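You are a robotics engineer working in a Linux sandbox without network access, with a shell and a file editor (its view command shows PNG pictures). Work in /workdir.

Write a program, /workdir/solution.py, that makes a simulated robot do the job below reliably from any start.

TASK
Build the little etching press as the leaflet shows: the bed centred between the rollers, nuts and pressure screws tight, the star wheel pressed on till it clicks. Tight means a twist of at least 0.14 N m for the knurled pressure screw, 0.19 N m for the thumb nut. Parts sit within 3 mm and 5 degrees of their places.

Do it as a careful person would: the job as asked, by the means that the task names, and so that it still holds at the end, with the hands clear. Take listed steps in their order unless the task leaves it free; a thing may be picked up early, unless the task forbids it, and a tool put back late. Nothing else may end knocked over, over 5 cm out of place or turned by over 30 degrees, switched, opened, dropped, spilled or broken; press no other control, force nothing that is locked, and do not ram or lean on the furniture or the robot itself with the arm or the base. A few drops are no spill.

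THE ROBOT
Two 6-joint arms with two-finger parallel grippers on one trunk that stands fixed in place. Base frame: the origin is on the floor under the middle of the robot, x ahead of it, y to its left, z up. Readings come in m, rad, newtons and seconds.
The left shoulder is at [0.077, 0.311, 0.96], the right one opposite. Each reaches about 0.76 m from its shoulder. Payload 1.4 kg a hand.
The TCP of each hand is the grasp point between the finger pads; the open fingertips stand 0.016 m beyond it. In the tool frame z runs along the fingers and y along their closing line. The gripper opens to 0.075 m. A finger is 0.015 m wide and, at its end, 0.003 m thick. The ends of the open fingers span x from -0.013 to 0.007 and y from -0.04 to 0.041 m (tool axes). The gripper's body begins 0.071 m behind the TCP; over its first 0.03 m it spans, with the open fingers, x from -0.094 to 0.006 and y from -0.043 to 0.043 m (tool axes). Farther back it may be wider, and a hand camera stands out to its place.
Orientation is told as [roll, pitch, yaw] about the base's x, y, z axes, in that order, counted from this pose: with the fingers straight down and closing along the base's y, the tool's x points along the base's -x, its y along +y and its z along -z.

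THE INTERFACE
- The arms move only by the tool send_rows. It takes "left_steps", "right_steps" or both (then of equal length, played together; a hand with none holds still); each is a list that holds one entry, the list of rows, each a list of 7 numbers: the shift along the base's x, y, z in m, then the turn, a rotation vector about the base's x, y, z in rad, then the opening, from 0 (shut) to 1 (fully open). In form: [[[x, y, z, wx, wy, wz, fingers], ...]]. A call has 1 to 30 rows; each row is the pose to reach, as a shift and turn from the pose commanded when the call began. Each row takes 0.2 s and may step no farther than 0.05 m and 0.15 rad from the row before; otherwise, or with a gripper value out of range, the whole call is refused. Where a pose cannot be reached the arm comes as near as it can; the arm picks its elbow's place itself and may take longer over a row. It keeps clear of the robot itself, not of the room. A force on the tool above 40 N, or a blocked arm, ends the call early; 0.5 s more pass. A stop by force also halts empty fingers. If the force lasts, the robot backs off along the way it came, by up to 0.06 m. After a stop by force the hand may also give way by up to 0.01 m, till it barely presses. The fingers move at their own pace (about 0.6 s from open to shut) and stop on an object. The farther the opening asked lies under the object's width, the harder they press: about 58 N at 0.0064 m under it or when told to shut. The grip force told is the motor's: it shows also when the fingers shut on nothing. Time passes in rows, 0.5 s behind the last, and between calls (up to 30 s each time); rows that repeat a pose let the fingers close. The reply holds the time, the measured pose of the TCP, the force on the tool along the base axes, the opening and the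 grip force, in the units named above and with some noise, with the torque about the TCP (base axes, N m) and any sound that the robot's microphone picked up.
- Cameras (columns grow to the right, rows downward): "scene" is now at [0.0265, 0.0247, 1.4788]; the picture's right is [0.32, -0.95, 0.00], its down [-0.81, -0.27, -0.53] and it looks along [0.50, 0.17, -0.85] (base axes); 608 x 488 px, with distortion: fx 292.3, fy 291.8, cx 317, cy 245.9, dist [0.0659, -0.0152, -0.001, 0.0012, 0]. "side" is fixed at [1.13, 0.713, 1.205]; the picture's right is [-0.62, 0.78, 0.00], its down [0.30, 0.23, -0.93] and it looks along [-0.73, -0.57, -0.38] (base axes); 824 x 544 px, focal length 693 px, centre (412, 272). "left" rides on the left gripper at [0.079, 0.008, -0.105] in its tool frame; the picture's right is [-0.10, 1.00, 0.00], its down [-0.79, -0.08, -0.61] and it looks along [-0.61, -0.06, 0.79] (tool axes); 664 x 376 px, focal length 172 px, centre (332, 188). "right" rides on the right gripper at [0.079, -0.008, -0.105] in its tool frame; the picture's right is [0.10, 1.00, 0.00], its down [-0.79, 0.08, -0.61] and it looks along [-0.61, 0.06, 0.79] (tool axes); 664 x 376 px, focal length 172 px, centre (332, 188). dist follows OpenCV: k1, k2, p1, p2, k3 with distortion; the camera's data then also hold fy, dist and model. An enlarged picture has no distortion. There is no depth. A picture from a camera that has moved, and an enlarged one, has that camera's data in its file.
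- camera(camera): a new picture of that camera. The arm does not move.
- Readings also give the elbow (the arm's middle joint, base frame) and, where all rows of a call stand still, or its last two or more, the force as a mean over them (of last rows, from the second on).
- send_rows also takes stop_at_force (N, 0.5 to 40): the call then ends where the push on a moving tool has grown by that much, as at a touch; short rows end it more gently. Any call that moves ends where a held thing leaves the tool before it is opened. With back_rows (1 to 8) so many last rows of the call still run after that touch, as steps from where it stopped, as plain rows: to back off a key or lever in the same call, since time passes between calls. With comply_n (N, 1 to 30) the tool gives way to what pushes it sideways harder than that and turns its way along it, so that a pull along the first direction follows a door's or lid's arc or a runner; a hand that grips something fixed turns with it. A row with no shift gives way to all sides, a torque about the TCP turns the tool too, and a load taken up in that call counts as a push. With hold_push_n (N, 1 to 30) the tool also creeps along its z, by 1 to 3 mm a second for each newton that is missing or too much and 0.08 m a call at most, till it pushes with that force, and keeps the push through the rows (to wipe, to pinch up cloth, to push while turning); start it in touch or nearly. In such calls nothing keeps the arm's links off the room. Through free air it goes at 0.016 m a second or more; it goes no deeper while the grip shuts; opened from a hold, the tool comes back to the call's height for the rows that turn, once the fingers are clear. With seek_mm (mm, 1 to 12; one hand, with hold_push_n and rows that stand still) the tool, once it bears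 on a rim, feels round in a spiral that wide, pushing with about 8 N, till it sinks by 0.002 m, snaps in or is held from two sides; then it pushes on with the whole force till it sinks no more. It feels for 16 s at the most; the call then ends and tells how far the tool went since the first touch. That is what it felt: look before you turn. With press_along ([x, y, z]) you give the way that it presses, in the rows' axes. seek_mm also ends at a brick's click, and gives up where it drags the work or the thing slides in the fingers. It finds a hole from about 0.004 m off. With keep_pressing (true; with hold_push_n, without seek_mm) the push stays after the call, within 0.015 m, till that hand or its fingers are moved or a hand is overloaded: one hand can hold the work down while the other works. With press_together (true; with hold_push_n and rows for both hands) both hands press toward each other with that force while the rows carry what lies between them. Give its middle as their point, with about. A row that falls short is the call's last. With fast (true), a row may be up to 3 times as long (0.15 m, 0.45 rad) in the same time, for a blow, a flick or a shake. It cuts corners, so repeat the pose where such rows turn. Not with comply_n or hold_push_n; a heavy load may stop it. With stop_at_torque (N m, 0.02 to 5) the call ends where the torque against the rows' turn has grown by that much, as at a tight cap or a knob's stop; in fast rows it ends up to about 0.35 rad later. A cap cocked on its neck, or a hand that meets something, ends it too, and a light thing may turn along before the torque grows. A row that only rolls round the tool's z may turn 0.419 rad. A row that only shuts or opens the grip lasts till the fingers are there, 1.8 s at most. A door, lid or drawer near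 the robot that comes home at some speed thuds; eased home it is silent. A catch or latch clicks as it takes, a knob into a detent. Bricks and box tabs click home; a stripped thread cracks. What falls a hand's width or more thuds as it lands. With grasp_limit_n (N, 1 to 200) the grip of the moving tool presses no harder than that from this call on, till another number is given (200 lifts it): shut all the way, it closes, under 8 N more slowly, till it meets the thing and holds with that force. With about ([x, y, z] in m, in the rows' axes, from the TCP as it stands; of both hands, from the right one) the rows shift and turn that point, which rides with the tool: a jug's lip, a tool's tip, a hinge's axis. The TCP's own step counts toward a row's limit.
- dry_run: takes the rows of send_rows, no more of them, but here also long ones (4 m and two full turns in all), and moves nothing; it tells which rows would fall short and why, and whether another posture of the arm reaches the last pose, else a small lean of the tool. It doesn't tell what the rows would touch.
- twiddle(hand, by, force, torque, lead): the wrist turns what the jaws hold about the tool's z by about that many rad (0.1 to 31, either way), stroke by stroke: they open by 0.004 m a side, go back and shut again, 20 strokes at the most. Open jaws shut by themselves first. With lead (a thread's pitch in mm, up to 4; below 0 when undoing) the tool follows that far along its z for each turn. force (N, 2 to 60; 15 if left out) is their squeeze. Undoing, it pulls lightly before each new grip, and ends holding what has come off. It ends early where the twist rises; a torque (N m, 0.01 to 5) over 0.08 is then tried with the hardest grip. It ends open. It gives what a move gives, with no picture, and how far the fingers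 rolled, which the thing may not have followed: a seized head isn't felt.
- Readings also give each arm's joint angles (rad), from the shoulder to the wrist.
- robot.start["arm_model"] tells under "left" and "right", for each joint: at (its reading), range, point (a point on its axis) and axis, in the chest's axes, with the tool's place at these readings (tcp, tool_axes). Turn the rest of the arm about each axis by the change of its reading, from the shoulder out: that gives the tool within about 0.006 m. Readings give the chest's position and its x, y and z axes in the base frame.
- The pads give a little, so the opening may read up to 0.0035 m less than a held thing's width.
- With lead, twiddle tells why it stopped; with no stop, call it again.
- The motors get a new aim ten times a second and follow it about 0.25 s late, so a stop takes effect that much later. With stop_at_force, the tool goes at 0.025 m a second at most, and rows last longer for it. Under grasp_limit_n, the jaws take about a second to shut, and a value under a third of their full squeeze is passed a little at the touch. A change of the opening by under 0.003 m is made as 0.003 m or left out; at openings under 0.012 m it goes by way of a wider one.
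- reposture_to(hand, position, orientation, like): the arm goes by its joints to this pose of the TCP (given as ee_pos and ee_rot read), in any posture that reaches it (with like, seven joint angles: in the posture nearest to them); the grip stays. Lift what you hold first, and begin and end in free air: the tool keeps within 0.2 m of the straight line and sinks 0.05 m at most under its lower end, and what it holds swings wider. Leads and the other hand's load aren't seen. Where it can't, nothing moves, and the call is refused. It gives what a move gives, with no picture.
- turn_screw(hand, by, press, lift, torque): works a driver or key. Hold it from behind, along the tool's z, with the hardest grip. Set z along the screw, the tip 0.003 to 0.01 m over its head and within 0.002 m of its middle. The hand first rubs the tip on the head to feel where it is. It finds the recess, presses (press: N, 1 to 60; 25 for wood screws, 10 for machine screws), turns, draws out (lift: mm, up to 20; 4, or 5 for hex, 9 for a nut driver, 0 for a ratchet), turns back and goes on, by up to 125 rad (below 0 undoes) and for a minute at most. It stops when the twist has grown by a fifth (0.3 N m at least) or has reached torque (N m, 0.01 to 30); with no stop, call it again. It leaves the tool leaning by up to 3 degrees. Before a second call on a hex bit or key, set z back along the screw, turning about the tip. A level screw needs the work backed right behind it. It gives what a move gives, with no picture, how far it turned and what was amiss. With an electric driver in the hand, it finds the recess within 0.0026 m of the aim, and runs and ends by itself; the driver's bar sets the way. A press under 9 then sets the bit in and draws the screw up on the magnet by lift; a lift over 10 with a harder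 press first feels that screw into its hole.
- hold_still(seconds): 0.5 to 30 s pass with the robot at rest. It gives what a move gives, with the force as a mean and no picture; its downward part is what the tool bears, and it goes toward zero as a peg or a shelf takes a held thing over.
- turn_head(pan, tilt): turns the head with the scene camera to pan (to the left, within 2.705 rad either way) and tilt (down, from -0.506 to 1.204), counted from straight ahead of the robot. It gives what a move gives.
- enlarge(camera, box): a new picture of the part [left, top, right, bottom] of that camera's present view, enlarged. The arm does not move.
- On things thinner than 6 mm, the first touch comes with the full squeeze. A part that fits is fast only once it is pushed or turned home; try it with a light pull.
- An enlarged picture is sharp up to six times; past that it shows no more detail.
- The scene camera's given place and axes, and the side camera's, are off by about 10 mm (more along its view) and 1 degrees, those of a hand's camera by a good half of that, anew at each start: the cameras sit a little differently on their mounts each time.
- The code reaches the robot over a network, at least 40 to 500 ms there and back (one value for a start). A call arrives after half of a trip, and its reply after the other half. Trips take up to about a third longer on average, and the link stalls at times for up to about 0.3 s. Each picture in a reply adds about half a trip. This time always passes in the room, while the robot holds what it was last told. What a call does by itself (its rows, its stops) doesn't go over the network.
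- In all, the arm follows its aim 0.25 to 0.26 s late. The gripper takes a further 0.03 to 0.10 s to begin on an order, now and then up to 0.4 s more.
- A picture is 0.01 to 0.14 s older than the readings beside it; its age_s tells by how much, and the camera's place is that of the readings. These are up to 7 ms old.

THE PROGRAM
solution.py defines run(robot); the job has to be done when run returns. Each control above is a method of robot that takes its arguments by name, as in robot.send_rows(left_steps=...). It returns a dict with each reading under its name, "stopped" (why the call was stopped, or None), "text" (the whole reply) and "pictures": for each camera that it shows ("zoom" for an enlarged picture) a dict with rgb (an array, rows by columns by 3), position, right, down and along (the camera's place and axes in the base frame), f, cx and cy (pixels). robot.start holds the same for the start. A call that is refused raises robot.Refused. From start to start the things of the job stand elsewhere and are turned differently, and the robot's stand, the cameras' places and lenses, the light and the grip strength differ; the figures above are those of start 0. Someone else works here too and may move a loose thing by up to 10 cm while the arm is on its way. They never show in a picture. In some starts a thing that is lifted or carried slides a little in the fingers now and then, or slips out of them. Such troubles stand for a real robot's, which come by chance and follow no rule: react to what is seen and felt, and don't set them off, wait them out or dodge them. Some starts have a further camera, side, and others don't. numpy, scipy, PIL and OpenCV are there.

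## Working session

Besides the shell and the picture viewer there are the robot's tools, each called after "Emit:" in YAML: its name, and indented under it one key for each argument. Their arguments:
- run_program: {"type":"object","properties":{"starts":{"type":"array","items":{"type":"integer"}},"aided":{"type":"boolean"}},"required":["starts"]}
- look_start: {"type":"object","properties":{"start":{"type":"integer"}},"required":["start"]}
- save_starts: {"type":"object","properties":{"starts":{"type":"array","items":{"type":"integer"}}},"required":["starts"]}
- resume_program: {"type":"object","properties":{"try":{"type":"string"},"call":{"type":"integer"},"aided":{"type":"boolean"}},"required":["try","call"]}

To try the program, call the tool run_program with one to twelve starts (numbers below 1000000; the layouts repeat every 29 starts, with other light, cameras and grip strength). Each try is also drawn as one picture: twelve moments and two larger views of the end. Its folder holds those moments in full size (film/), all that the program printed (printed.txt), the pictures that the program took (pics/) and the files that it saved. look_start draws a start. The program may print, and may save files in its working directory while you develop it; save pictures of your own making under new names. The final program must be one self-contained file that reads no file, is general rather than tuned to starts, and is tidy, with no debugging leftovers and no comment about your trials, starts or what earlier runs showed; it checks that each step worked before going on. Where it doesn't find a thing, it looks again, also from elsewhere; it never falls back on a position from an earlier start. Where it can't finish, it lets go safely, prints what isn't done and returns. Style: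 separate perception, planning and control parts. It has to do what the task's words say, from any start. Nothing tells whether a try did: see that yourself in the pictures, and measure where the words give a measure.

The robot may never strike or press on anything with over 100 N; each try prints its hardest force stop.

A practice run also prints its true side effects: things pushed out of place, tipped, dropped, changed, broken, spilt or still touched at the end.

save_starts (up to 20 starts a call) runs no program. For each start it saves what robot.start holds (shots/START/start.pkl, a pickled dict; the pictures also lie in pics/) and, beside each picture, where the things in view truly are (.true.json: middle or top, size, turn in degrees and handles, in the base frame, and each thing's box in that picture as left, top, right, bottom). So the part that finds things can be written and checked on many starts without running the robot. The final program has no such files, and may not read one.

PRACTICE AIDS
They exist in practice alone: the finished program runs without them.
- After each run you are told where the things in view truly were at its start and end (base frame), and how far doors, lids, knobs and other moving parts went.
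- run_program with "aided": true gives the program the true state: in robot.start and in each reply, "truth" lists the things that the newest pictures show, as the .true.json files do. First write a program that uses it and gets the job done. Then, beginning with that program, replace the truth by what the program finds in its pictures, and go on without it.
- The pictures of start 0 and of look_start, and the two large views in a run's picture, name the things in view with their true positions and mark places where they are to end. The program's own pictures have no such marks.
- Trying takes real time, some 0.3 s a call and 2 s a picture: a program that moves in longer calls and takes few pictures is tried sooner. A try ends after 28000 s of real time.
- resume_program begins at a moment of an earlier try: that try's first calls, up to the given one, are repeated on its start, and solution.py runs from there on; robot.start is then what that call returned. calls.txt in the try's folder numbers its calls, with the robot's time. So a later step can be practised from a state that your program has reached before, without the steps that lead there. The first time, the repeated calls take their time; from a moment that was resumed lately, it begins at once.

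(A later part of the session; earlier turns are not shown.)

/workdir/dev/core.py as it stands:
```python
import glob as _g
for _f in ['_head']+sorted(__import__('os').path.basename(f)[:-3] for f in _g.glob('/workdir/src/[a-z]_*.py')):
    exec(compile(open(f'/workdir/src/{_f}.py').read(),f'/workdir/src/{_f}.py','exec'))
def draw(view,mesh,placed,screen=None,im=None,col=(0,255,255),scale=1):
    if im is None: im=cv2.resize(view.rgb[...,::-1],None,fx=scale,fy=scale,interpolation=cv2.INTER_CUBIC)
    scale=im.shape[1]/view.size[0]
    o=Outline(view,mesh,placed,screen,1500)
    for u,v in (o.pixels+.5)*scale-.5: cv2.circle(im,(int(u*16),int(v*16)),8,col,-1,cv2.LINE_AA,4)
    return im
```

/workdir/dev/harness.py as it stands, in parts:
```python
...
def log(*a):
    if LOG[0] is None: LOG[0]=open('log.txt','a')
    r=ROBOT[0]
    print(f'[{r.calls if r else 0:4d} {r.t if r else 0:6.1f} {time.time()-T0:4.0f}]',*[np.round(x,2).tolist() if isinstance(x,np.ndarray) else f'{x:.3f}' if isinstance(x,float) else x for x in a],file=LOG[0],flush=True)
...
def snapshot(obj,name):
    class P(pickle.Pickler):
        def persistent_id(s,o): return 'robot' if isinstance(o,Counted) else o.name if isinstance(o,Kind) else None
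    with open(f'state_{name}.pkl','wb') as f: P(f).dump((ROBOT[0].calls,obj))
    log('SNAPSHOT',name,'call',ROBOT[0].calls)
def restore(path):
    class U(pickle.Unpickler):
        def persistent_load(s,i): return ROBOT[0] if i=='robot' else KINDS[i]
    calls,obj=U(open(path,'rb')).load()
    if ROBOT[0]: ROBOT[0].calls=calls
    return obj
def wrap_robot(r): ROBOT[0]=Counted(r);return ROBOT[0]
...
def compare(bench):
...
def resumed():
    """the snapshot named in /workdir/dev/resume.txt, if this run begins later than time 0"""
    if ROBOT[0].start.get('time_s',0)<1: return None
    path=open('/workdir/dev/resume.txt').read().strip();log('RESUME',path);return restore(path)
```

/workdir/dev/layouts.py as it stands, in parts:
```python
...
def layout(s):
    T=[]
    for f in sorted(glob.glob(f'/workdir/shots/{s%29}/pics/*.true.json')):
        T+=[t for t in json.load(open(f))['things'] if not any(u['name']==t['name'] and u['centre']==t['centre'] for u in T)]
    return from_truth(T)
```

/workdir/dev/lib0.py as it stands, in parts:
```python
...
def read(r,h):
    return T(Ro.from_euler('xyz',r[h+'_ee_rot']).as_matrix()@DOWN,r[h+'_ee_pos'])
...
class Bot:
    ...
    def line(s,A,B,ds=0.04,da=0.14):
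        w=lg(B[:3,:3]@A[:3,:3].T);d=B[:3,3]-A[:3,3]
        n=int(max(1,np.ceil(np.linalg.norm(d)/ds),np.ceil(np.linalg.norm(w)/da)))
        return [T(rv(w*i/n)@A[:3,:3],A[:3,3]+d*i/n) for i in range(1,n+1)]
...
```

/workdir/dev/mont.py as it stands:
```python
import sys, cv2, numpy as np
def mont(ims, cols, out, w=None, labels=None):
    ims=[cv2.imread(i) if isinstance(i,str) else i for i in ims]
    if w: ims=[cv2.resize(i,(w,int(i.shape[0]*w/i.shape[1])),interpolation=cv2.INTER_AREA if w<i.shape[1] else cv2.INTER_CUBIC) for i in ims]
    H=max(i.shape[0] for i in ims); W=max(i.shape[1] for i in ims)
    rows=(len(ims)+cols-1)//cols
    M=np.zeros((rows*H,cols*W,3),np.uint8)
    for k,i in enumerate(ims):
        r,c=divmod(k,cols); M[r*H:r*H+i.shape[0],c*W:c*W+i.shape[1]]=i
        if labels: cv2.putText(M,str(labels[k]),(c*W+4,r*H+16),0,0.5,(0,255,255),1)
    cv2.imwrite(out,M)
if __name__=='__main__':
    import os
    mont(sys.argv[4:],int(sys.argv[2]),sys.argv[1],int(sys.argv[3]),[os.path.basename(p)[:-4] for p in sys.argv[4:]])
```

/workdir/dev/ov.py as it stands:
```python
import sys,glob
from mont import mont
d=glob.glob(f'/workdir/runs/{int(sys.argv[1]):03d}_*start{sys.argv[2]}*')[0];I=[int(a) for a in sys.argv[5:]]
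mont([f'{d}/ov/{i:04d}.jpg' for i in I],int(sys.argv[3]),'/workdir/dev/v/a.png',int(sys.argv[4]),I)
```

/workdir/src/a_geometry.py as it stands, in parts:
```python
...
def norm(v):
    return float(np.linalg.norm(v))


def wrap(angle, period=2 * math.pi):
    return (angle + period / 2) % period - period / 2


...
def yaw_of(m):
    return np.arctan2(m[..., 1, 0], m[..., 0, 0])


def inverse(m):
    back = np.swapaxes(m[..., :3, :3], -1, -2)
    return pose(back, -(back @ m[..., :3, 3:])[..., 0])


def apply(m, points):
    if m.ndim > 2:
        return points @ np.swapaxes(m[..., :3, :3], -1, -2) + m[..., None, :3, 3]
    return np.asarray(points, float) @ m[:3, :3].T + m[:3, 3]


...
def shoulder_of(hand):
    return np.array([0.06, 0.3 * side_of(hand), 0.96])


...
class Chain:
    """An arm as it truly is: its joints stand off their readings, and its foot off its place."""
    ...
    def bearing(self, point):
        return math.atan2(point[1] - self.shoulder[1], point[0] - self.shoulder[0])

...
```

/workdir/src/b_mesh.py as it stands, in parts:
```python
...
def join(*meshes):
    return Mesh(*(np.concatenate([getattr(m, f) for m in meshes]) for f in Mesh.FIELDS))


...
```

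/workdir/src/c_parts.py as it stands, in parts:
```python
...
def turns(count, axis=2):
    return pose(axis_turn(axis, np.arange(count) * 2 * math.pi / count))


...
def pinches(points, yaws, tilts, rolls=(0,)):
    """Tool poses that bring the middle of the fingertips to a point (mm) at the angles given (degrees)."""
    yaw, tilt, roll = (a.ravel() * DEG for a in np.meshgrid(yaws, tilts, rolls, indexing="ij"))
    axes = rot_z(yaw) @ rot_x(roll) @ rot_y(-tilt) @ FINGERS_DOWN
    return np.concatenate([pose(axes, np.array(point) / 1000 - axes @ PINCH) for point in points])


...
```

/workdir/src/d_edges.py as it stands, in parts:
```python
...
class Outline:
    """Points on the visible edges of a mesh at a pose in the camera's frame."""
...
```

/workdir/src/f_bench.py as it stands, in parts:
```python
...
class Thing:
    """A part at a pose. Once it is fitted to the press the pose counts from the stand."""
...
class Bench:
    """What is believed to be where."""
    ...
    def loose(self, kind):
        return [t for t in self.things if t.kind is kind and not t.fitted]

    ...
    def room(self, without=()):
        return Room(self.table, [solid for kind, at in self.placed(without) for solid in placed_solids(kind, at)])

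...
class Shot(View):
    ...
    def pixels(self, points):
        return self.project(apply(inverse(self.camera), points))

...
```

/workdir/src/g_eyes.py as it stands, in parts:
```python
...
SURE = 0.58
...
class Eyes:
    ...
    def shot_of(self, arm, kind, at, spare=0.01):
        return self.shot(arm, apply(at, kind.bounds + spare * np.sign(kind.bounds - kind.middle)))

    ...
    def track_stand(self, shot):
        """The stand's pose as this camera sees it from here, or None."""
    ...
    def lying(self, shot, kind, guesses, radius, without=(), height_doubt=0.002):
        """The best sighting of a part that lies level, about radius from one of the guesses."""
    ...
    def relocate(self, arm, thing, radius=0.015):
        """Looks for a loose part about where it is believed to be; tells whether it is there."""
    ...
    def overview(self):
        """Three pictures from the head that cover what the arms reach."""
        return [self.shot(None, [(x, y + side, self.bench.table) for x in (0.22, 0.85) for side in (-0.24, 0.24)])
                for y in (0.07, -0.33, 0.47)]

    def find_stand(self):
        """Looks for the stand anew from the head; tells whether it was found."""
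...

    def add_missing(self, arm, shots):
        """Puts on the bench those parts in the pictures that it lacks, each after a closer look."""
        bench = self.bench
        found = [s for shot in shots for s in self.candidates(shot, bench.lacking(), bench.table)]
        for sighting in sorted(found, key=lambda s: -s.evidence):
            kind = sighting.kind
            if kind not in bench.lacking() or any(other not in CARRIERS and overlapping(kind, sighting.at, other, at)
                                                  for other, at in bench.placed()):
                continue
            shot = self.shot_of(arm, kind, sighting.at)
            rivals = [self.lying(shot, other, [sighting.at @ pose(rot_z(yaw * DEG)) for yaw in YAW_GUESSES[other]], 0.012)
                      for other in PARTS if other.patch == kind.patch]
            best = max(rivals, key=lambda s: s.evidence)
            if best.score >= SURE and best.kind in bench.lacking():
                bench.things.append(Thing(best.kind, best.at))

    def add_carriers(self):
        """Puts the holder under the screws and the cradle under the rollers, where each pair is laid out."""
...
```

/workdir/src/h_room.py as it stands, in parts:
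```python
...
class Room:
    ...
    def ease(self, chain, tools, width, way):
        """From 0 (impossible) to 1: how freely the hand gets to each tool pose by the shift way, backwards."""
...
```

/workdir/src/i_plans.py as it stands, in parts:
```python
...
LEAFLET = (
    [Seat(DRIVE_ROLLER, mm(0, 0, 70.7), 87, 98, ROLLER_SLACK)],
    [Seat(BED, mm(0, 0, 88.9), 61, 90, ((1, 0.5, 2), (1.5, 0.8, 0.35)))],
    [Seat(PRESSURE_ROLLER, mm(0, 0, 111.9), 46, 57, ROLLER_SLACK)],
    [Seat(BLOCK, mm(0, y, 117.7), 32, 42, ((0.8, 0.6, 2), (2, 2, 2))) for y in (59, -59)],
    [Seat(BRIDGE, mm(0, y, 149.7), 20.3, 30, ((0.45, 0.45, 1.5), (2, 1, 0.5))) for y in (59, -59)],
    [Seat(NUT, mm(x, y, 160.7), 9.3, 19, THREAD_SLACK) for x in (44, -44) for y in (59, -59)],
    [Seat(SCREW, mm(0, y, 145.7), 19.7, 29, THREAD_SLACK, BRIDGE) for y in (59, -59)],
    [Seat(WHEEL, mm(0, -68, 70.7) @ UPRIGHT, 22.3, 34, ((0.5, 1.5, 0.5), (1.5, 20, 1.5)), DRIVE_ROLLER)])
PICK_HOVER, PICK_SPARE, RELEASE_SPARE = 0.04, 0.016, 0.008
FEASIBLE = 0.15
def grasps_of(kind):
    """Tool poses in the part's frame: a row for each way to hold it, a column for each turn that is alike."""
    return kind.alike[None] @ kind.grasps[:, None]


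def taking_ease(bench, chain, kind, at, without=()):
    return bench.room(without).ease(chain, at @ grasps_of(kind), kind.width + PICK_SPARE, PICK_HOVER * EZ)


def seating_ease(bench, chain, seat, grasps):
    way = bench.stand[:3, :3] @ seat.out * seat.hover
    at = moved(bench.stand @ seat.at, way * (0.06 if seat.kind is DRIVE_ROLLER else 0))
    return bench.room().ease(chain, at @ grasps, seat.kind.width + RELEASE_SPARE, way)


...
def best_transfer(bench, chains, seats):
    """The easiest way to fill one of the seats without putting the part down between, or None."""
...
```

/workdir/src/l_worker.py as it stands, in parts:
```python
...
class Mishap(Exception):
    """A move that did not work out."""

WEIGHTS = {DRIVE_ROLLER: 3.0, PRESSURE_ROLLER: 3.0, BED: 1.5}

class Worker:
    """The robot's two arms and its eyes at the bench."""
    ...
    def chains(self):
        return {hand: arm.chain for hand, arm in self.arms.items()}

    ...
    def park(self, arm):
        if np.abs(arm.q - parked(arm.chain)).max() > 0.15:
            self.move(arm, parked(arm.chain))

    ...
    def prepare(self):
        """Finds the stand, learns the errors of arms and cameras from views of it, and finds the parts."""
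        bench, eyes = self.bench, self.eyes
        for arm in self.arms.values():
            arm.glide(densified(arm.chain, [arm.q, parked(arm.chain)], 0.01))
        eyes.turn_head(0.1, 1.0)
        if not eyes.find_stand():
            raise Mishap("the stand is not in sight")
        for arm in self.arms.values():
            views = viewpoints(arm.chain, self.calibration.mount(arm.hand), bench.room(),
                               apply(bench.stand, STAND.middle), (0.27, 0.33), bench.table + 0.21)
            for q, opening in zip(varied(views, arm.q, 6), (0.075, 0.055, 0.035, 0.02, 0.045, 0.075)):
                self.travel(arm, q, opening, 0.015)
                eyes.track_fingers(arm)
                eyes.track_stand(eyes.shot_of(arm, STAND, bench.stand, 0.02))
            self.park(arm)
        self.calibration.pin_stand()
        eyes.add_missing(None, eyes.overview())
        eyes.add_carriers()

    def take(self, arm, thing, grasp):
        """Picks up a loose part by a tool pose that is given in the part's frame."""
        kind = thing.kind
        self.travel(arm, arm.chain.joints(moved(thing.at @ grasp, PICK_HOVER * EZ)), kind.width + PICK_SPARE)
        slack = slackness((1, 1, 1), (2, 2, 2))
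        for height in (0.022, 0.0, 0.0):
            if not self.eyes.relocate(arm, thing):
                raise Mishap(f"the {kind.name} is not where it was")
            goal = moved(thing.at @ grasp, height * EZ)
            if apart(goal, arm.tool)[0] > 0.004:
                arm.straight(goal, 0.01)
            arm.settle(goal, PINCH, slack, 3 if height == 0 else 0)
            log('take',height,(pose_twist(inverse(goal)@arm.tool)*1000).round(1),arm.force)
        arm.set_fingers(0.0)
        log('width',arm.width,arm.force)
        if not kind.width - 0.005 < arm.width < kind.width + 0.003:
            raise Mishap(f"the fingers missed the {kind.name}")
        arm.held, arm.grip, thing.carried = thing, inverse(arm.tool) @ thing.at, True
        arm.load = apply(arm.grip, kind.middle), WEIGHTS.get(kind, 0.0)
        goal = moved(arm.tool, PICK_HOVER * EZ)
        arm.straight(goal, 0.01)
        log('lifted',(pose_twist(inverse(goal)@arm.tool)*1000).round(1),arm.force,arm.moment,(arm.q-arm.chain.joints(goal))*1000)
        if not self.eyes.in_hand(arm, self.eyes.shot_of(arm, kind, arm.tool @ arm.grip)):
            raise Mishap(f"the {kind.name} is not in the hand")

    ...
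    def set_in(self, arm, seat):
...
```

```bash
cd /workdir && python - <<'E'
p='/workdir/src/g_eyes.py';s=open(p).read()
s=s.replace('''    def add_missing(self, arm, shots):''','''    def drop_moved(self, shots):
        """Takes off the bench the loose parts that the pictures show to be gone from their places."""
        for thing in [t for kind in PARTS for t in self.bench.loose(kind) if not t.carried]:
            middle = apply(thing.at, thing.kind.middle)
            shot = min(shots, key=lambda s: np.abs(s.pixels(middle) / s.size - 0.5).max())
            placed, mesh = inverse(shot.camera) @ thing.at, thing.kind.mesh
            screen = shot.screen(self.bench, thing.kind, thing.at, [thing])
            in_sight = len(Outline(shot, mesh, placed, screen)) > 0.6 * len(Outline(shot, mesh, placed))
            if in_sight and self.lying(shot, thing.kind, [thing.at], 0.008, [thing]).score < SURE \\
                    and not self.relocate(None, thing):
                self.bench.things.remove(thing)

    def add_missing(self, arm, shots):''')
open(p,'w').write(s)
p='/workdir/src/l_worker.py';s=open(p).read()
s=s.replace('''        eyes.add_missing(None, eyes.overview())
        eyes.add_carriers()
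''','''        self.look_round()

    def look_round(self):
        """With the arms out of sight, brings the bench up to date from the head."""
        eyes = self.eyes
        for arm in self.arms.values():
            self.park(arm)
        if eyes.track_stand(eyes.shot_of(None, STAND, self.bench.stand, 0.02)) is None and not eyes.find_stand():
            raise Mishap("the stand is not in sight")
        shots = eyes.overview()
        eyes.drop_moved(shots)
        eyes.add_missing(None, shots)
        eyes.add_carriers()
''')
s=s.replace('''            if not self.eyes.relocate(arm, thing):
''','''            if not self.eyes.relocate(arm, thing):
                self.bench.things.remove(thing)
''')
s=s.replace("DRIVE_ROLLER: 3.0, PRESSURE_ROLLER: 3.0","DRIVE_ROLLER: 2.6, PRESSURE_ROLLER: 2.6")
open(p,'w').write(s)
E
cat > solution.py <<'E'
import sys; sys.path.insert(0,'/workdir/dev')
from harness import *
def run(robot):
    robot=wrap_robot(robot)
    st=resumed()
    if st: w,todo=st
    else:
        w=Worker(robot);w.prepare();compare(w.bench);todo=[(i,j) for i,g in enumerate(LEAFLET) for j in range(len(g))]
    fails=0
    while todo and todo[0][0]<5 and fails<3:
        snapshot((w,todo),14-len(todo)+0)
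        try:
            seats=[LEAFLET[i][j] for i,j in todo if i==todo[0][0]]
            t=best_transfer(w.bench,w.chains,seats)
            if t is None: print('no transfer',seats[0].kind.name);break
            log('PLAN',t.hand,t.thing.kind.name,t.worth,(apply(t.grasp,PINCH)*1000).round(),'tilt',math.acos(-t.grasp[2,2])/DEG)
            w.take(w.arms[t.hand],t.thing,t.grasp);w.set_in(w.arms[t.hand],t.seat)
            todo.remove((todo[0][0],LEAFLET[todo[0][0]].index(t.seat)))
        except Mishap as e:
            print('MISHAP',e);log('MISHAP',e);fails+=1
            if any(a.held for a in w.arms.values()): break
            w.look_round()
    snapshot((w,todo),'end')
E
echo /workdir/runs/017_start1/state_2.pkl > dev/resume.txt; python -c "import solution"; sed -n 93,97p runs/017_start1/calls.txt
```

```text
93 116.3 s send_rows
94 116.4 s enlarge
95 116.7 s enlarge
96 120.4 s send_rows
97 120.5 s enlarge
```

Emit:
resume_program:
  try: "017_start1"
  call: 95

```text
start 1: the program ran to its end; ended at 307 s after 140 calls; force stops 0; side effects: none; picture: runs/018_start1/film.png
truly, at the start (base frame, m): press stand middle [0.525, 0.059, 0.825], turned -91.0 degrees; long drive roller middle [0.382, 0.363, 0.765], turned -11.0 degrees; short pressure roller middle [0.457, 0.347, 0.765], turned 150.0 degrees; press bed middle [0.486, 0.197, 0.751], turned -90.0 degrees; bearing block middle [0.328, -0.046, 0.754], turned 11.0 degrees; bridge middle [0.586, 0.511, 0.748], turned 154.0 degrees; bearing block middle [0.329, -0.405, 0.754], turned 56.0 degrees; bridge middle [0.615, 0.369, 0.748], turned -118.0 degrees; knurled pressure screw middle [0.578, -0.316, 0.768], turned -75.0 degrees; thumb nut middle [0.453, -0.193,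 0.747], turned -99.0 degrees; thumb nut middle [0.355, -0.234, 0.747], turned -109.0 degrees; knurled pressure screw middle [0.593, -0.374, 0.768], turned -75.0 degrees; thumb nut middle [0.449, -0.27, 0.747], turned -60.0 degrees; thumb nut middle [0.517, -0.387, 0.747], turned 121.0 degrees; star wheel middle [0.57, -0.184, 0.754], turned -63.0 degrees; roller cradle middle [0.422, 0.361, 0.747], turned -111.0 degrees
truly, at the end (base frame, m): press stand middle [0.525, 0.059, 0.825], turned -91.0 degrees; long drive roller middle [0.525, 0.046, 0.812], turned -1.0 degrees; short pressure roller middle [0.525, 0.058, 0.854], turned -1.0 degrees; press bed middle [0.527, 0.06, 0.841], turned -91.0 degrees; bearing block middle [0.526, 0.119, 0.874], turned 89.0 degrees; bridge middle [0.586, 0.511, 0.748], turned 154.0 degrees; bearing block middle [0.524, 0.0, 0.875], turned 89.0 degrees; bridge middle [0.615, 0.369, 0.748], turned -118.0 degrees; knurled pressure screw middle [0.578, -0.316, 0.768], turned -75.0 degrees; thumb nut middle [0.453, -0.193, 0.747], turned -99.0 degrees; thumb nut middle [0.355, -0.234, 0.747], turned -109.0 degrees; knurled pressure screw middle [0.593, -0.374, 0.768], turned -75.0 degrees; thumb nut middle [0.449, -0.27, 0.747], turned -60.0 degrees; thumb nut middle [0.517, -0.387, 0.747], turned 121.0 degrees; star wheel middle [0.57, -0.184, 0.754], turned -63.0 degrees; leaflet middle [0.796, -0.046, 0.873], turned -89.0 degrees
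MISHAP the bed is not where it was
no transfer bridge
```

```bash
cd /workdir/runs/018_start1 && grep -v -E "lying .* scene" log.txt | cut -c1-170
```

```text
[   0  116.7   75] RESUME /workdir/runs/017_start1/state_2.pkl
[  95  116.7   75] SNAPSHOT 1 call 95
[  95  116.7   75] PLAN left bed 1.026 [-104.0, 0.0, 19.0] tilt 10.000
[  97  120.4   79] lying 1 left bed 0.11 e-304 f297 [472.4, 191.2, 743.0] -7.0
[  97  120.4   79] MISHAP the bed is not where it was
[  99  126.4   83] track 2 scene 0.83 n898 f1077 innov [-0.0, -0.0, 0.0, 0.1, -0.1, -0.1] resid [-0.0, -0.0, -0.0, -0.0, 0.0, -0.0]
[ 104  126.4   89] SNAPSHOT 1 call 104
[ 104  126.4   89] PLAN left bed 1.026 [-104.0, 0.0, 19.0] tilt 10.000
[ 106  135.1   94] lying 5 left bed 0.83 e354 f288 [565.8, 218.9, 738.2] -0.1
[ 107  137.1   95] take 0.022 [2.3, -1.3, 0.5, 0.6, 3.2, -4.6] [-0.2, 0.7, -0.1]
[ 108  137.1   95] lying 6 left bed 0.84 e409 f293 [565.2, 219.6, 737.9] -0.0
[ 109  139.2   97] take 0.000 [-0.5, -0.4, 0.4, 2.1, 3.2, 3.5] [-0.5, 0.0, 0.6]
[ 110  139.2   97] lying 7 left bed 0.82 e351 f273 [565.1, 219.8, 738.0] -0.1
[ 113  143.2   99] take 0.000 [0.4, -0.1, -0.2, 3.1, -2.9, -1.3] [-0.3, 0.1, 1.3]
[ 114  144.4  100] width 0.009 [-0.9, 0.5, -0.2]
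[ 115  146.6  102] lifted [2.0, -4.7, 4.7, 25.3, 6.2, -4.6] [0.6, 0.2, -3.4] [-0.01, 0.15, -0.02] [0.09, 14.81, -3.12, 14.77, 0.18, -0.02]
[ 116  146.6  103] close 8 left bed 0.77 n1020 f296 [-0.0, 2.3, 0.3, 2.5, 3.2, 5.5]
[ 116  146.6  103] bring ease 0.983
[ 118  150.1  107] track 9 left 0.78 n647 f289 innov [0.8, 0.3, 1.1, 0.2, -2.0, 0.5] resid [0.7, 0.2, 0.9, -0.1, -1.6, 0.5]
[ 119  150.1  108] close 10 left bed 0.79 n975 f283 [-0.0, -0.1, -0.2, 1.3, 1.0, -1.4]
[ 119  150.1  108] close 11 left stand 0.79 n647 f283 [-0.3, 0.0, 0.1, -0.2, 0.3, -0.3]
[ 119  150.1  108] line [-4.0, -0.9, 18.9, 3.0, 15.8, -1.6]
[ 123  156.5  113]   -> [0.3, -0.3, -0.6, -5.8, 5.8, 1.4]
[ 124  156.5  114] close 12 left bed 0.80 n943 f274 [-0.0, -0.0, -0.1, -0.4, 1.6, -0.8]
[ 124  156.5  114] close 13 left stand 0.78 n457 f274 [0.3, 0.3, 0.2, 0.0, -0.5, -0.4]
[ 124  156.5  114] line [0.0, -0.6, -0.9, -6.2, 7.9, 0.9]
[ 129  163.0  119]   -> [0.3, -0.0, -0.5, -4.1, 6.0, 1.3]
[ 130  164.8  121] lower 0.052 [-0.1, 0.2, 49.1, 3.0, 1.3, -0.8] [1.8, -1.3, -1.3]
[ 131  167.0  123] lower 0.022 [0.2, -0.1, 24.3, -3.8, -3.8, 0.2] [0.1, 0.2, -1.0]
[ 132  169.2  125] lower -0.003 [0.4, -0.0, 0.0, -3.8, -3.8, 0.2] [0.4, -0.4, -0.2]
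[ 136  174.3  130] track 14 left 0.77 n526 f291 innov [-0.5, 0.3, -0.7, 0.4, 1.6, -0.5] resid [-0.4, 0.3, -0.6, 0.4, 1.3, -0.4]
[ 137  174.3  130] close 15 left bed 0.76 n653 f346 [1.1, 0.5, 1.2, 2.7, -2.6, 3.5]
[ 137  174.3  130] seated [1.1, 0.5, 1.2, 2.7, -2.6, 3.5]
[ 137  174.3  130] SNAPSHOT 2 call 137
[ 137  174.3  131] PLAN left short pressure roller 1.200 [-0.0, 0.0, 3.0] tilt 16.732
[ 139  182.4  136] lying 16 left short pressure roller 0.83 e111 f290 [454.2, 350.7, 764.0] 158.6
[ 140  184.3  137] take 0.022 [-1.4, -1.1, -1.0, 5.8, -4.9, -2.9] [-0.8, -0.4, 1.0]
[ 141  184.3  138] lying 17 left short pressure roller 0.83 e113 f278 [453.4, 350.1, 763.6] 158.5
[ 145  190.0  141] take 0.000 [-0.4, 0.8, -0.2, 0.1, 1.1, -9.7] [0.1, 0.6, -1.0]
[ 146  190.0  141] lying 18 left short pressure roller 0.83 e117 f264 [453.9, 350.8, 764.9] 158.8
[ 149  194.0  144] take 0.000 [-0.5, -0.1, 1.3, 5.1, -3.6, -5.7] [0.5, -0.5, 0.5]
[ 150  195.4  145] width 0.035 [-0.6, 0.4, 0.0]
[ 151  197.7  147] lifted [-0.1, -0.1, 0.5, -3.2, 1.2, -0.8] [-0.4, 0.8, -4.1] [-0.02, -0.03, 0.05] [-0.29, 4.29, -4.94, 4.11, 0.43, 1.5]
[ 152  197.7  148] close 19 left short pressure roller 0.81 n318 f289 [0.2, -0.7, -0.0, -7.5, -1.7, -0.9]
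[ 152  197.7  148] bring ease 0.971
[ 155  205.8  156] track 20 left 0.71 n523 f194 innov [-0.7, -2.3, -0.1, -1.8, 0.3, -2.8] resid [-0.7, -2.0, -0.0, -1.8, 0.4, -2.4]
[ 156  205.8  157] close 21 left short pressure roller 0.81 n299 f277 [0.5, 0.2, -3.0, -50.1, 0.0, -2.7]
[ 156  205.8  157] close 22 left stand 0.76 n438 f277 [0.0, -0.5, 0.1, -2.8, -0.3, -1.8]
[ 156  205.8  157] line [4.0, -0.4, 10.7, -57.6, -19.0, -3.8]
[ 162  214.4  163]   -> [-0.6, 0.8, -2.1, -5.3, 8.4, 0.7]
[ 163  214.4  164] close 23 left short pressure roller 0.78 n308 f287 [-0.1, -0.1, -0.1, 1.1, 3.0, -2.5]
[ 163  214.4  164] close 24 left stand 0.75 n425 f287 [0.7, 0.2, 1.0, -0.5, -1.3, 0.3]
[ 163  214.4  164] line [-1.3, 0.4, -3.3, -3.8, 9.7, -2.0]
[ 168  220.8  170]   -> [1.2, -0.0, 0.4, -5.7, -5.9, 1.5]
[ 169  220.8  171] close 25 left short pressure roller 0.80 n303 f284 [0.6, 0.0, -4.7, -7.0, -0.1, 1.3]
[ 169  220.8  171] close 26 left stand 0.80 n427 f284 [-0.0, 0.6, 0.1, 0.4, -0.5, 1.5]
[ 169  220.8  171] line [2.0, -0.5, -4.4, -13.1, -5.4, 1.3]
[ 171  223.8  173]   -> [-0.7, 0.2, -0.2, -1.1, 1.4, -0.3]
[ 172  223.8  174] close 27 left short pressure roller 0.73 n300 f288 [0.4, -1.0, -2.0, -44.4, -0.4, -7.7]
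[ 172  223.8  174] close 28 left stand 0.78 n423 f288 [-0.0, -0.4, 0.2, 0.6, -0.4, -0.6]
[ 172  223.8  174] line [-0.2, -0.2, -2.4, -46.1, 1.8, -7.5]
[ 174  226.5  176]   -> [-0.1, 0.4, -0.5, -3.8, -23.8, -3.4]
[ 175  228.3  178] lower 0.037 [0.1, 0.5, 37.4, -1.9, 0.6, 2.3] [-3.5, 1.1, -2.9]
[ 176  230.8  181] lower 0.007 [0.2, 0.2, 4.7, 9.1, 3.8, -6.4] [3.9, -2.6, -1.8]
[ 177  232.4  182] lower -0.003 [1.2, 0.3, 1.0, -5.9, -3.3, -0.0] [3.0, -0.6, -1.8]
[ 181  237.0  188] track 29 left 0.78 n504 f175 innov [0.4, 0.4, 0.6, 0.7, 0.6, 0.4] resid [0.3, 0.4, 0.4, 0.6, 0.5, 0.3]
[ 182  237.0  189] close 30 left short pressure roller 0.81 n219 f330 [-0.4, -1.3, 2.1, 0.4, -2.8, -1.6]
[ 182  237.0  189] seated [-0.4, -1.3, 2.1, 0.4, -2.8, -1.6]
[ 182  237.0  189] SNAPSHOT 3 call 182
[ 182  237.0  189] PLAN left bearing block 0.658 [0.0, 0.0, 24.0] tilt 15.000
[ 184  241.0  192] lying 31 left bearing block 0.87 e200 f681 [323.8, -45.3, 737.4] -78.7
[ 185  242.9  193] take 0.022 [0.1, 2.0, -0.3, -1.3, 2.5, -0.5] [-0.1, -0.6, 0.7]
[ 186  242.9  194] lying 32 left bearing block 0.87 e204 f646 [323.6, -44.5, 737.3] -78.7
[ 190  248.6  197] take 0.000 [-0.1, 1.0, -1.2, -7.1, -0.5, -9.7] [0.4, 0.7, -0.4]
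[ 191  248.6  198] lying 33 left bearing block 0.89 e204 f603 [324.2, -44.5, 738.4] -78.7
[ 191  248.6  198] take 0.000 [0.3, 0.5, -0.3, -6.8, -0.5, -8.5] [0.4, 0.7, -0.4]
[ 192  250.2  199] width 0.022 [0.2, 0.4, 0.3]
[ 193  252.4  201] lifted [0.9, -0.3, 1.6, 3.3, 10.9, -0.0] [-0.9, 0.5, -1.8] [0.0, -0.02, 0.0] [0.92, 10.26, -11.02, 12.04, 1.78, -0.38]
[ 194  252.4  201] close 34 left bearing block 0.85 n519 f729 [-0.2, 0.7, -0.5, -9.7, -3.4, 2.4]
[ 194  252.4  201] bring ease 0.564
[ 196  256.8  207] track 35 left 0.77 n480 f256 innov [1.6, 1.9, 0.4, 4.5, -4.1, 1.9] resid [1.2, 1.5, 0.4, 3.0, -2.7, 1.5]
[ 197  256.8  208] close 36 left bearing block 0.80 n679 f959 [-0.4, 0.1, -1.7, 7.3, 9.0, 5.2]
[ 197  256.8  208] close 37 left stand 0.81 n99 f959 [0.2, 0.1, 0.2, 0.4, -2.3, 1.2]
[ 197  256.8  208] line [-1.6, 0.8, 0.8, 7.9, 20.3, 7.8]
[ 199  259.8  210]   -> [0.1, -0.5, 0.0, 9.1, 13.4, 3.0]
[ 200  261.6  212] lower 0.023 [-0.5, 0.0, 21.8, -1.4, 9.1, 2.2] [3.6, -1.7, 0.6]
[ 201  263.8  215] lower -0.003 [-1.3, -1.5, 1.3, 0.9, 0.2, -3.4] [3.7, -1.1, 2.7]
[ 205  267.6  219] track 38 left 0.78 n483 f265 innov [-0.8, 0.6, -1.1, 3.6, 0.9, -1.1] resid [-0.7, 0.3, -0.9, 2.5, 1.0, -1.0]
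[ 206  267.6  220] close 39 left bearing block 0.85 n466 f838 [0.7, 0.3, 1.5, -0.5, -14.0, 2.8]
[ 206  267.6  220] seated [0.7, 0.3, 1.5, -0.5, -14.0, 2.8]
[ 206  267.6  220] SNAPSHOT 4 call 206
[ 206  267.6  220] PLAN right bearing block 0.552 [0.0, -0.0, 24.0] tilt 50.000
[ 209  275.2  225] lying 40 right bearing block 0.84 e148 f554 [329.0, -405.2, 739.0] 146.5
[ 210  277.3  226] take 0.022 [5.9, -2.1, -1.2, -1.0, 19.4, -6.9] [0.5, 1.8, 1.2]
[ 211  277.3  226] lying 41 right bearing block 0.82 e143 f600 [328.4, -406.6, 739.3] 146.6
[ 215  283.0  229] take 0.000 [-2.9, 0.6, 0.2, -5.1, -22.7, -2.6] [-0.5, -0.1, -0.4]
[ 216  283.0  230] lying 42 right bearing block 0.81 e130 f591 [328.6, -404.8, 739.4] 147.0
[ 219  287.0  232] take 0.000 [1.0, -0.3, 0.1, 0.9, -3.4, 8.2] [-0.3, -0.1, -1.1]
[ 220  288.3  233] width 0.022 [-0.5, 0.8, 0.1]
[ 221  290.5  235] lifted [-2.8, 0.9, -0.4, -4.9, -2.1, -3.2] [-0.1, -0.6, -1.3] [0.01, -0.03, -0.04] [-1.23, -11.09, -6.63, 14.32, -5.23, -4.83]
[ 222  290.5  236] close 43 right bearing block 0.76 n460 f774 [-0.2, 0.5, 0.3, 6.6, 11.0, 0.7]
[ 222  290.5  236] bring ease 0.403
[ 224  294.7  241] track 44 right 0.59 n543 f239 innov [0.9, 1.1, 0.2, 3.2, -2.3, 1.1] resid [0.5, 0.6, 0.1, 1.8, -1.1, 0.6]
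[ 225  294.7  242] close 45 right bearing block 0.74 n484 f845 [0.9, -0.1, -1.1, -12.4, -15.3, -0.6]
[ 225  294.7  242] close 46 right stand 0.77 n74 f845 [0.8, -1.0, 0.1, -4.3, -1.6, -4.1]
[ 225  294.7  242] line [-4.1, 2.2, 1.9, 22.2, 25.1, 11.7]
[ 227  298.3  245]   -> [0.4, -0.2, -0.2, -0.6, -2.7, -5.1]
[ 228  298.3  246] close 47 right bearing block 0.73 n491 f873 [-0.1, 0.0, 0.1, -0.2, 7.9, -4.0]
[ 228  298.3  246] close 48 right stand 0.73 n71 f873 [0.8, -0.3, 0.5, -1.1, -0.5, -0.2]
[ 228  298.3  246] line [-0.2, -0.1, -0.7, 0.6, -10.1, -8.9]
[ 228  298.3  246]   -> [-0.2, -0.1, -0.7, 0.6, -10.1, -8.9]
[ 229  300.5  248] lower 0.023 [0.8, -1.5, 26.0, -3.5, -1.2, -2.3] [-1.4, 0.1, 0.5]
[ 230  302.9  252] lower -0.003 [-1.2, 1.0, 2.8, -4.9, -4.1, -1.9] [-2.1, -2.0, 5.0]
[ 234  306.8  256] track 49 right 0.69 n425 f218 innov [1.6, -0.2, 1.6, 2.0, -3.4, -0.6] resid [1.2, -0.2, 1.2, 1.3, -2.6, -0.6]
[ 235  306.8  257] close 50 right bearing block 0.75 n301 f624 [0.9, 0.2, 3.7, 34.9, -13.3, -7.3]
[ 235  306.8  257] seated [0.9, 0.2, 3.7, 34.9, -13.3, -7.3]
[ 235  306.8  257] SNAPSHOT 5 call 235
[ 235  306.8  257] SNAPSHOT end call 235
```

View /workdir/runs/018_start1/film.png

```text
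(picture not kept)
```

```bash
cd /workdir
python - <<'E'
p='/workdir/src/i_plans.py';s=open(p).read()
s=s.replace("mm(0, 0, 70.7), 87, 98","mm(0, 0, 71.7), 86, 97").replace("mm(0, 0, 88.9), 61, 90","mm(0, 0, 89.7), 60, 88").replace("mm(0, 0, 111.9), 46, 57","mm(0, 0, 113.6), 44, 55")
s=s.replace("117.7), 32, 42","119.5), 30.2, 40").replace("145.7), 19.7, 29","147.5), 18, 27").replace("mm(0, -68, 70.7)","mm(0, -68, 71.7)")
open(p,'w').write(s)
E
cat > dev/p4.py <<'E'
from layouts import *;import time,sys
class Cal0:
    def stand(s): return s.S
def bench_of(s):
    c=Cal0();b=Bench(c)
    for k,m in layout(s):
        if k is STAND: c.S=m
        else: b.things.append(Thing(k,m))
    return b
CH={h:Chain(h) for h in HANDS}
if __name__=='__main__':
  for s in range(29):
    b=bench_of(s);line=[]
    for g in LEAFLET:
        seats=list(g);k=g[0].kind
        while seats and b.loose(k):
            t=best_transfer(b,CH,seats)
            if t: th,seat=t.thing,t.seat
            else:
                tk=lambda th:[taking_ease(b,CH[h],k,th.at).max() for h in HANDS]
                th=max(b.loose(k),key=lambda t:max(tk(t)));seat=seats[0]
                if max(tk(th))<=FEASIBLE:
                    h=min(HANDS,key=lambda h:norm(th.at[:2,3]-shoulder_of(h)[:2]))
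                    extra=''
                    if k is BRIDGE:
                        G=turns(24)[None]@pinches([(0,0,0)],(0,),np.arange(0,56,5))[:,None]
                        G[...,:3,3]=np.array([0,0,.0118])-G[...,:3,:3]@[.004,0,.0145]
                        b.things.remove(th);e=b.room().ease(CH[h],th.at@G,.03,.03*EZ);b.things.append(th);extra=f' boss {e.max():.2f} t{e.max(1).argmax()*5}'
                    line.append(f'{k.name[-6:]} r{norm(th.at[:2,3]-shoulder_of(h)[:2]):.2f} rel{wrap(yaw_of(th.at)-CH[h].bearing(th.at[:3,3]),math.pi)/DEG:.0f} at({th.at[0,3]:.2f},{th.at[1,3]:.2f}){extra}')
                else: line.append(k.name[-6:]+':stage'+''.join(' %s%.1f'%(h[0],seating_ease(b,CH[h],seat,grasps_of(k)).max()) for h in HANDS))
            th.at,th.fitted=seat.at,True;seats.remove(seat)
    print(s,'(%.2f %.2f)'%tuple(b.stand[:2,3]),' | '.join(line),flush=True)
E
cd dev && time python p4.py
```

```text
0 (0.42 0.13) bridge r0.60 rel65 at(0.65,0.41) boss 1.00 t30
1 (0.53 0.06) 
2 (0.51 0.08) bridge r0.57 rel78 at(0.63,0.34) boss 1.00 t25
3 (0.56 0.09)  screw:stage l1.0 r0.0
4 (0.47 0.04) bridge r0.65 rel79 at(0.68,0.11) boss 1.00 t40
5 (0.54 0.15)  block r0.68 rel30 at(0.68,-0.04) | bridge r0.63 rel-80 at(0.69,0.20) boss 0.00 t0 | mb nut:stage l1.0 r0.0 |  screw:stage l1.0 r0.0
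6 (0.45 0.03) 
7 (0.53 0.08)  block:stage l0.6 r0.0
8 (0.50 -0.03) roller:stage l1.0 r1.0
9 (0.58 0.08)  block:stage l0.6 r0.0 | bridge r0.72 rel-26 at(0.77,0.45) boss 0.00 t0 | mb nut:stage l1.0 r0.0 |  screw:stage l1.0 r0.0
10 (0.40 0.04) bridge r0.60 rel-88 at(0.64,0.14) boss 1.00 t30
11 (0.49 0.10) bridge r0.68 rel69 at(0.73,0.45) boss 1.00 t50 | bridge r0.61 rel73 at(0.66,0.26) boss 1.00 t30
12 (0.56 0.03) 
13 (0.62 0.14) bridge r0.64 rel86 at(0.70,0.33) boss 1.00 t40 | mb nut:stage l1.0 r0.0 |  screw:stage l1.0 r0.0 |  screw:stage l1.0 r0.0
14 (0.50 -0.01) bridge r0.67 rel63 at(0.73,0.31) boss 1.00 t45 | bridge r0.60 rel-89 at(0.66,0.24) boss 1.00 t30
15 (0.45 0.09)  block r0.62 rel30 at(0.66,0.12)
16 (0.54 0.05) bridge r0.60 rel-72 at(0.66,0.25) boss 1.00 t30
17 (0.58 -0.02) bridge r0.69 rel-77 at(0.73,0.45) boss 1.00 t50 | bridge r0.73 rel-13 at(0.79,0.31) boss 0.00 t0
18 (0.54 0.15) bridge r0.66 rel50 at(0.72,0.27) boss 1.00 t45 |  screw:stage l1.0 r0.0
19 (0.52 0.10) bridge r0.58 rel77 at(0.64,0.31) boss 1.00 t25 | mb nut:stage l1.0 r0.0
20 (0.42 0.15) roller:stage l1.0 r1.0 |  block:stage l0.8 r0.0 | bridge r0.61 rel79 at(0.59,0.60) boss 1.00 t35
21 (0.55 0.04) bridge r0.71 rel-81 at(0.73,0.06) boss 0.00 t0
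22 (0.50 0.09)  block r0.63 rel27 at(0.65,0.09)
23 (0.52 0.13)  block r0.53 rel25 at(0.51,0.03) | bridge r0.64 rel-78 at(0.62,0.61) boss 1.00 t40 |  screw:stage l1.0 r0.0
24 (0.43 0.03) 
25 (0.57 0.05) bridge r0.64 rel68 at(0.70,0.24) boss 1.00 t40 | mb nut:stage l1.0 r0.0
26 (0.59 0.08)  block:stage l0.6 r0.0 |  screw:stage l1.0 r0.0
27 (0.52 0.20)  screw:stage l1.0 r0.0
28 (0.43 0.15) roller:stage l1.0 r1.0 | bridge r0.61 rel86 at(0.67,0.26) boss 1.00 t30
real	1m31.477s
user	1m44.718s
sys	0m2.007s
```

```bash
cd /workdir/dev && cat > q1.py <<'E'
from harness import *
w,todo=restore('/workdir/runs/018_start1/state_end.pkl');b=w.bench
print(np.round(w.calibration.state*1000))
for t in b.things: print(t.kind.name,t.fitted,t.at[:3,3].round(3),round(yaw_of(t.at)/DEG))
for h,c in w.chains.items():
    print(h,[seating_ease(b,c,s,grasps_of(BRIDGE)).max(1).round(1).reshape(3,-1) for s in LEAFLET[4]],[taking_ease(b,c,BRIDGE,t.at).max(1).round(1).reshape(3,-1) for t in b.loose(BRIDGE)])
E
python q1.py | head -60
```

```text
[  0.   8.   7.   3.  13. -32.  -5.  10.  -0.   6.  -9.   0.  -0.  -0.
  -0.   6.  -6.  -1.  -2.   1.  10.  -5. -30.   1.  -2.   2.   5.  -2.
  -3.   8.  -2.   1.  -0.  -9.  -5.  -8.   3. -10. -12.   1.   8. -35.
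 523.  62. 738. -13.]
star wheel False [ 0.571 -0.181  0.737] 117
bridge False [0.585 0.516 0.737] 64
bridge False [0.615 0.374 0.737] -28
long drive roller True [0.    0.    0.071] 0
short pressure roller True [0.    0.    0.112] 0
bearing block True [0.    0.059 0.118] 0
bearing block True [ 0.    -0.059  0.118] 0
pressure screw False [ 0.578 -0.313  0.739] 0
pressure screw False [ 0.594 -0.371  0.738] 0
thumb nut False [ 0.354 -0.231  0.737] 0
thumb nut False [ 0.449 -0.267  0.736] 0
thumb nut False [ 0.517 -0.384  0.737] 0
thumb nut False [ 0.452 -0.19   0.737] 0
roller cradle False [0.42  0.364 0.737] 159
bed True [0.    0.    0.089] 0
screw holder False [ 0.585 -0.341  0.737] 105
left [array([[0. , 0. , 0. , 0. , 0. , 0.8, 1. , 1. , 1. , 1. , 1. , 1. , 1. ],
       [0. , 0. , 0. , 0. , 0.6, 1. , 1. , 1. , 1. , 1. , 1. , 1. , 1. ],
       [0. , 0. , 0. , 0.3, 1. , 1. , 1. , 1. , 1. , 1. , 1. , 1. , 1. ]]), array([[0., 0., 0., 0., 0., 0., 0., 0., 1., 1., 1., 1., 1.],
       [0., 0., 0., 0., 0., 0., 0., 1., 1., 1., 1., 1., 1.],
       [0., 0., 0., 0., 0., 0., 1., 1., 1., 1., 1., 1., 1.]])] [array([[0., 0., 0., 0., 0., 0., 0., 0., 0., 0., 0., 0., 0.],
       [0., 0., 0., 0., 0., 0., 0., 0., 0., 0., 0., 0., 0.],
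       [0., 0., 0., 0., 0., 0., 0., 0., 0., 0., 0., 0., 0.]]), array([[0., 0., 0., 0., 0., 0., 0., 0., 0., 0., 0., 0., 0.],
       [0., 0., 0., 0., 0., 0., 0., 0., 0., 0., 0., 0., 0.],
       [0., 0., 0., 0., 0., 0., 0., 0., 0., 0., 0., 0., 0.]])]
right [array([[0. , 0. , 0. , 0. , 0. , 0. , 0. , 0. , 0. , 0. , 0. , 0. , 0. ],
       [0. , 0. , 0. , 0. , 0. , 0. , 0. , 0. , 0. , 0. , 0. , 0. , 0.9],
       [0. , 0. , 0. , 0. , 0. , 0. , 0. , 0. , 0. , 0. , 0. , 0.6, 1. ]]), array([[0. , 0. , 0. , 0. , 0. , 0. , 0. , 0. , 0.9, 1. , 1. , 1. , 1. ],
       [0. , 0. , 0. , 0. , 0. , 0. , 0. , 0.7, 1. , 1. , 1. , 1. , 1. ],
       [0. , 0. , 0. , 0. , 0. , 0. , 0.6, 1. , 1. , 1. , 1. , 1. , 1. ]])] [array([[0., 0., 0., 0., 0., 0., 0., 0., 0., 0., 0., 0., 0.],
       [0., 0., 0., 0., 0., 0., 0., 0., 0., 0., 0., 0., 0.],
       [0., 0., 0., 0., 0., 0., 0., 0., 0., 0., 0., 0., 0.]]), array([[0., 0., 0., 0., 0., 0., 0., 0., 0., 0., 0., 0., 0.],
       [0., 0., 0., 0., 0., 0., 0., 0., 0., 0., 0., 0., 0.],
       [0., 0., 0., 0., 0., 0., 0., 0., 0., 0., 0., 0., 0.]])]
```

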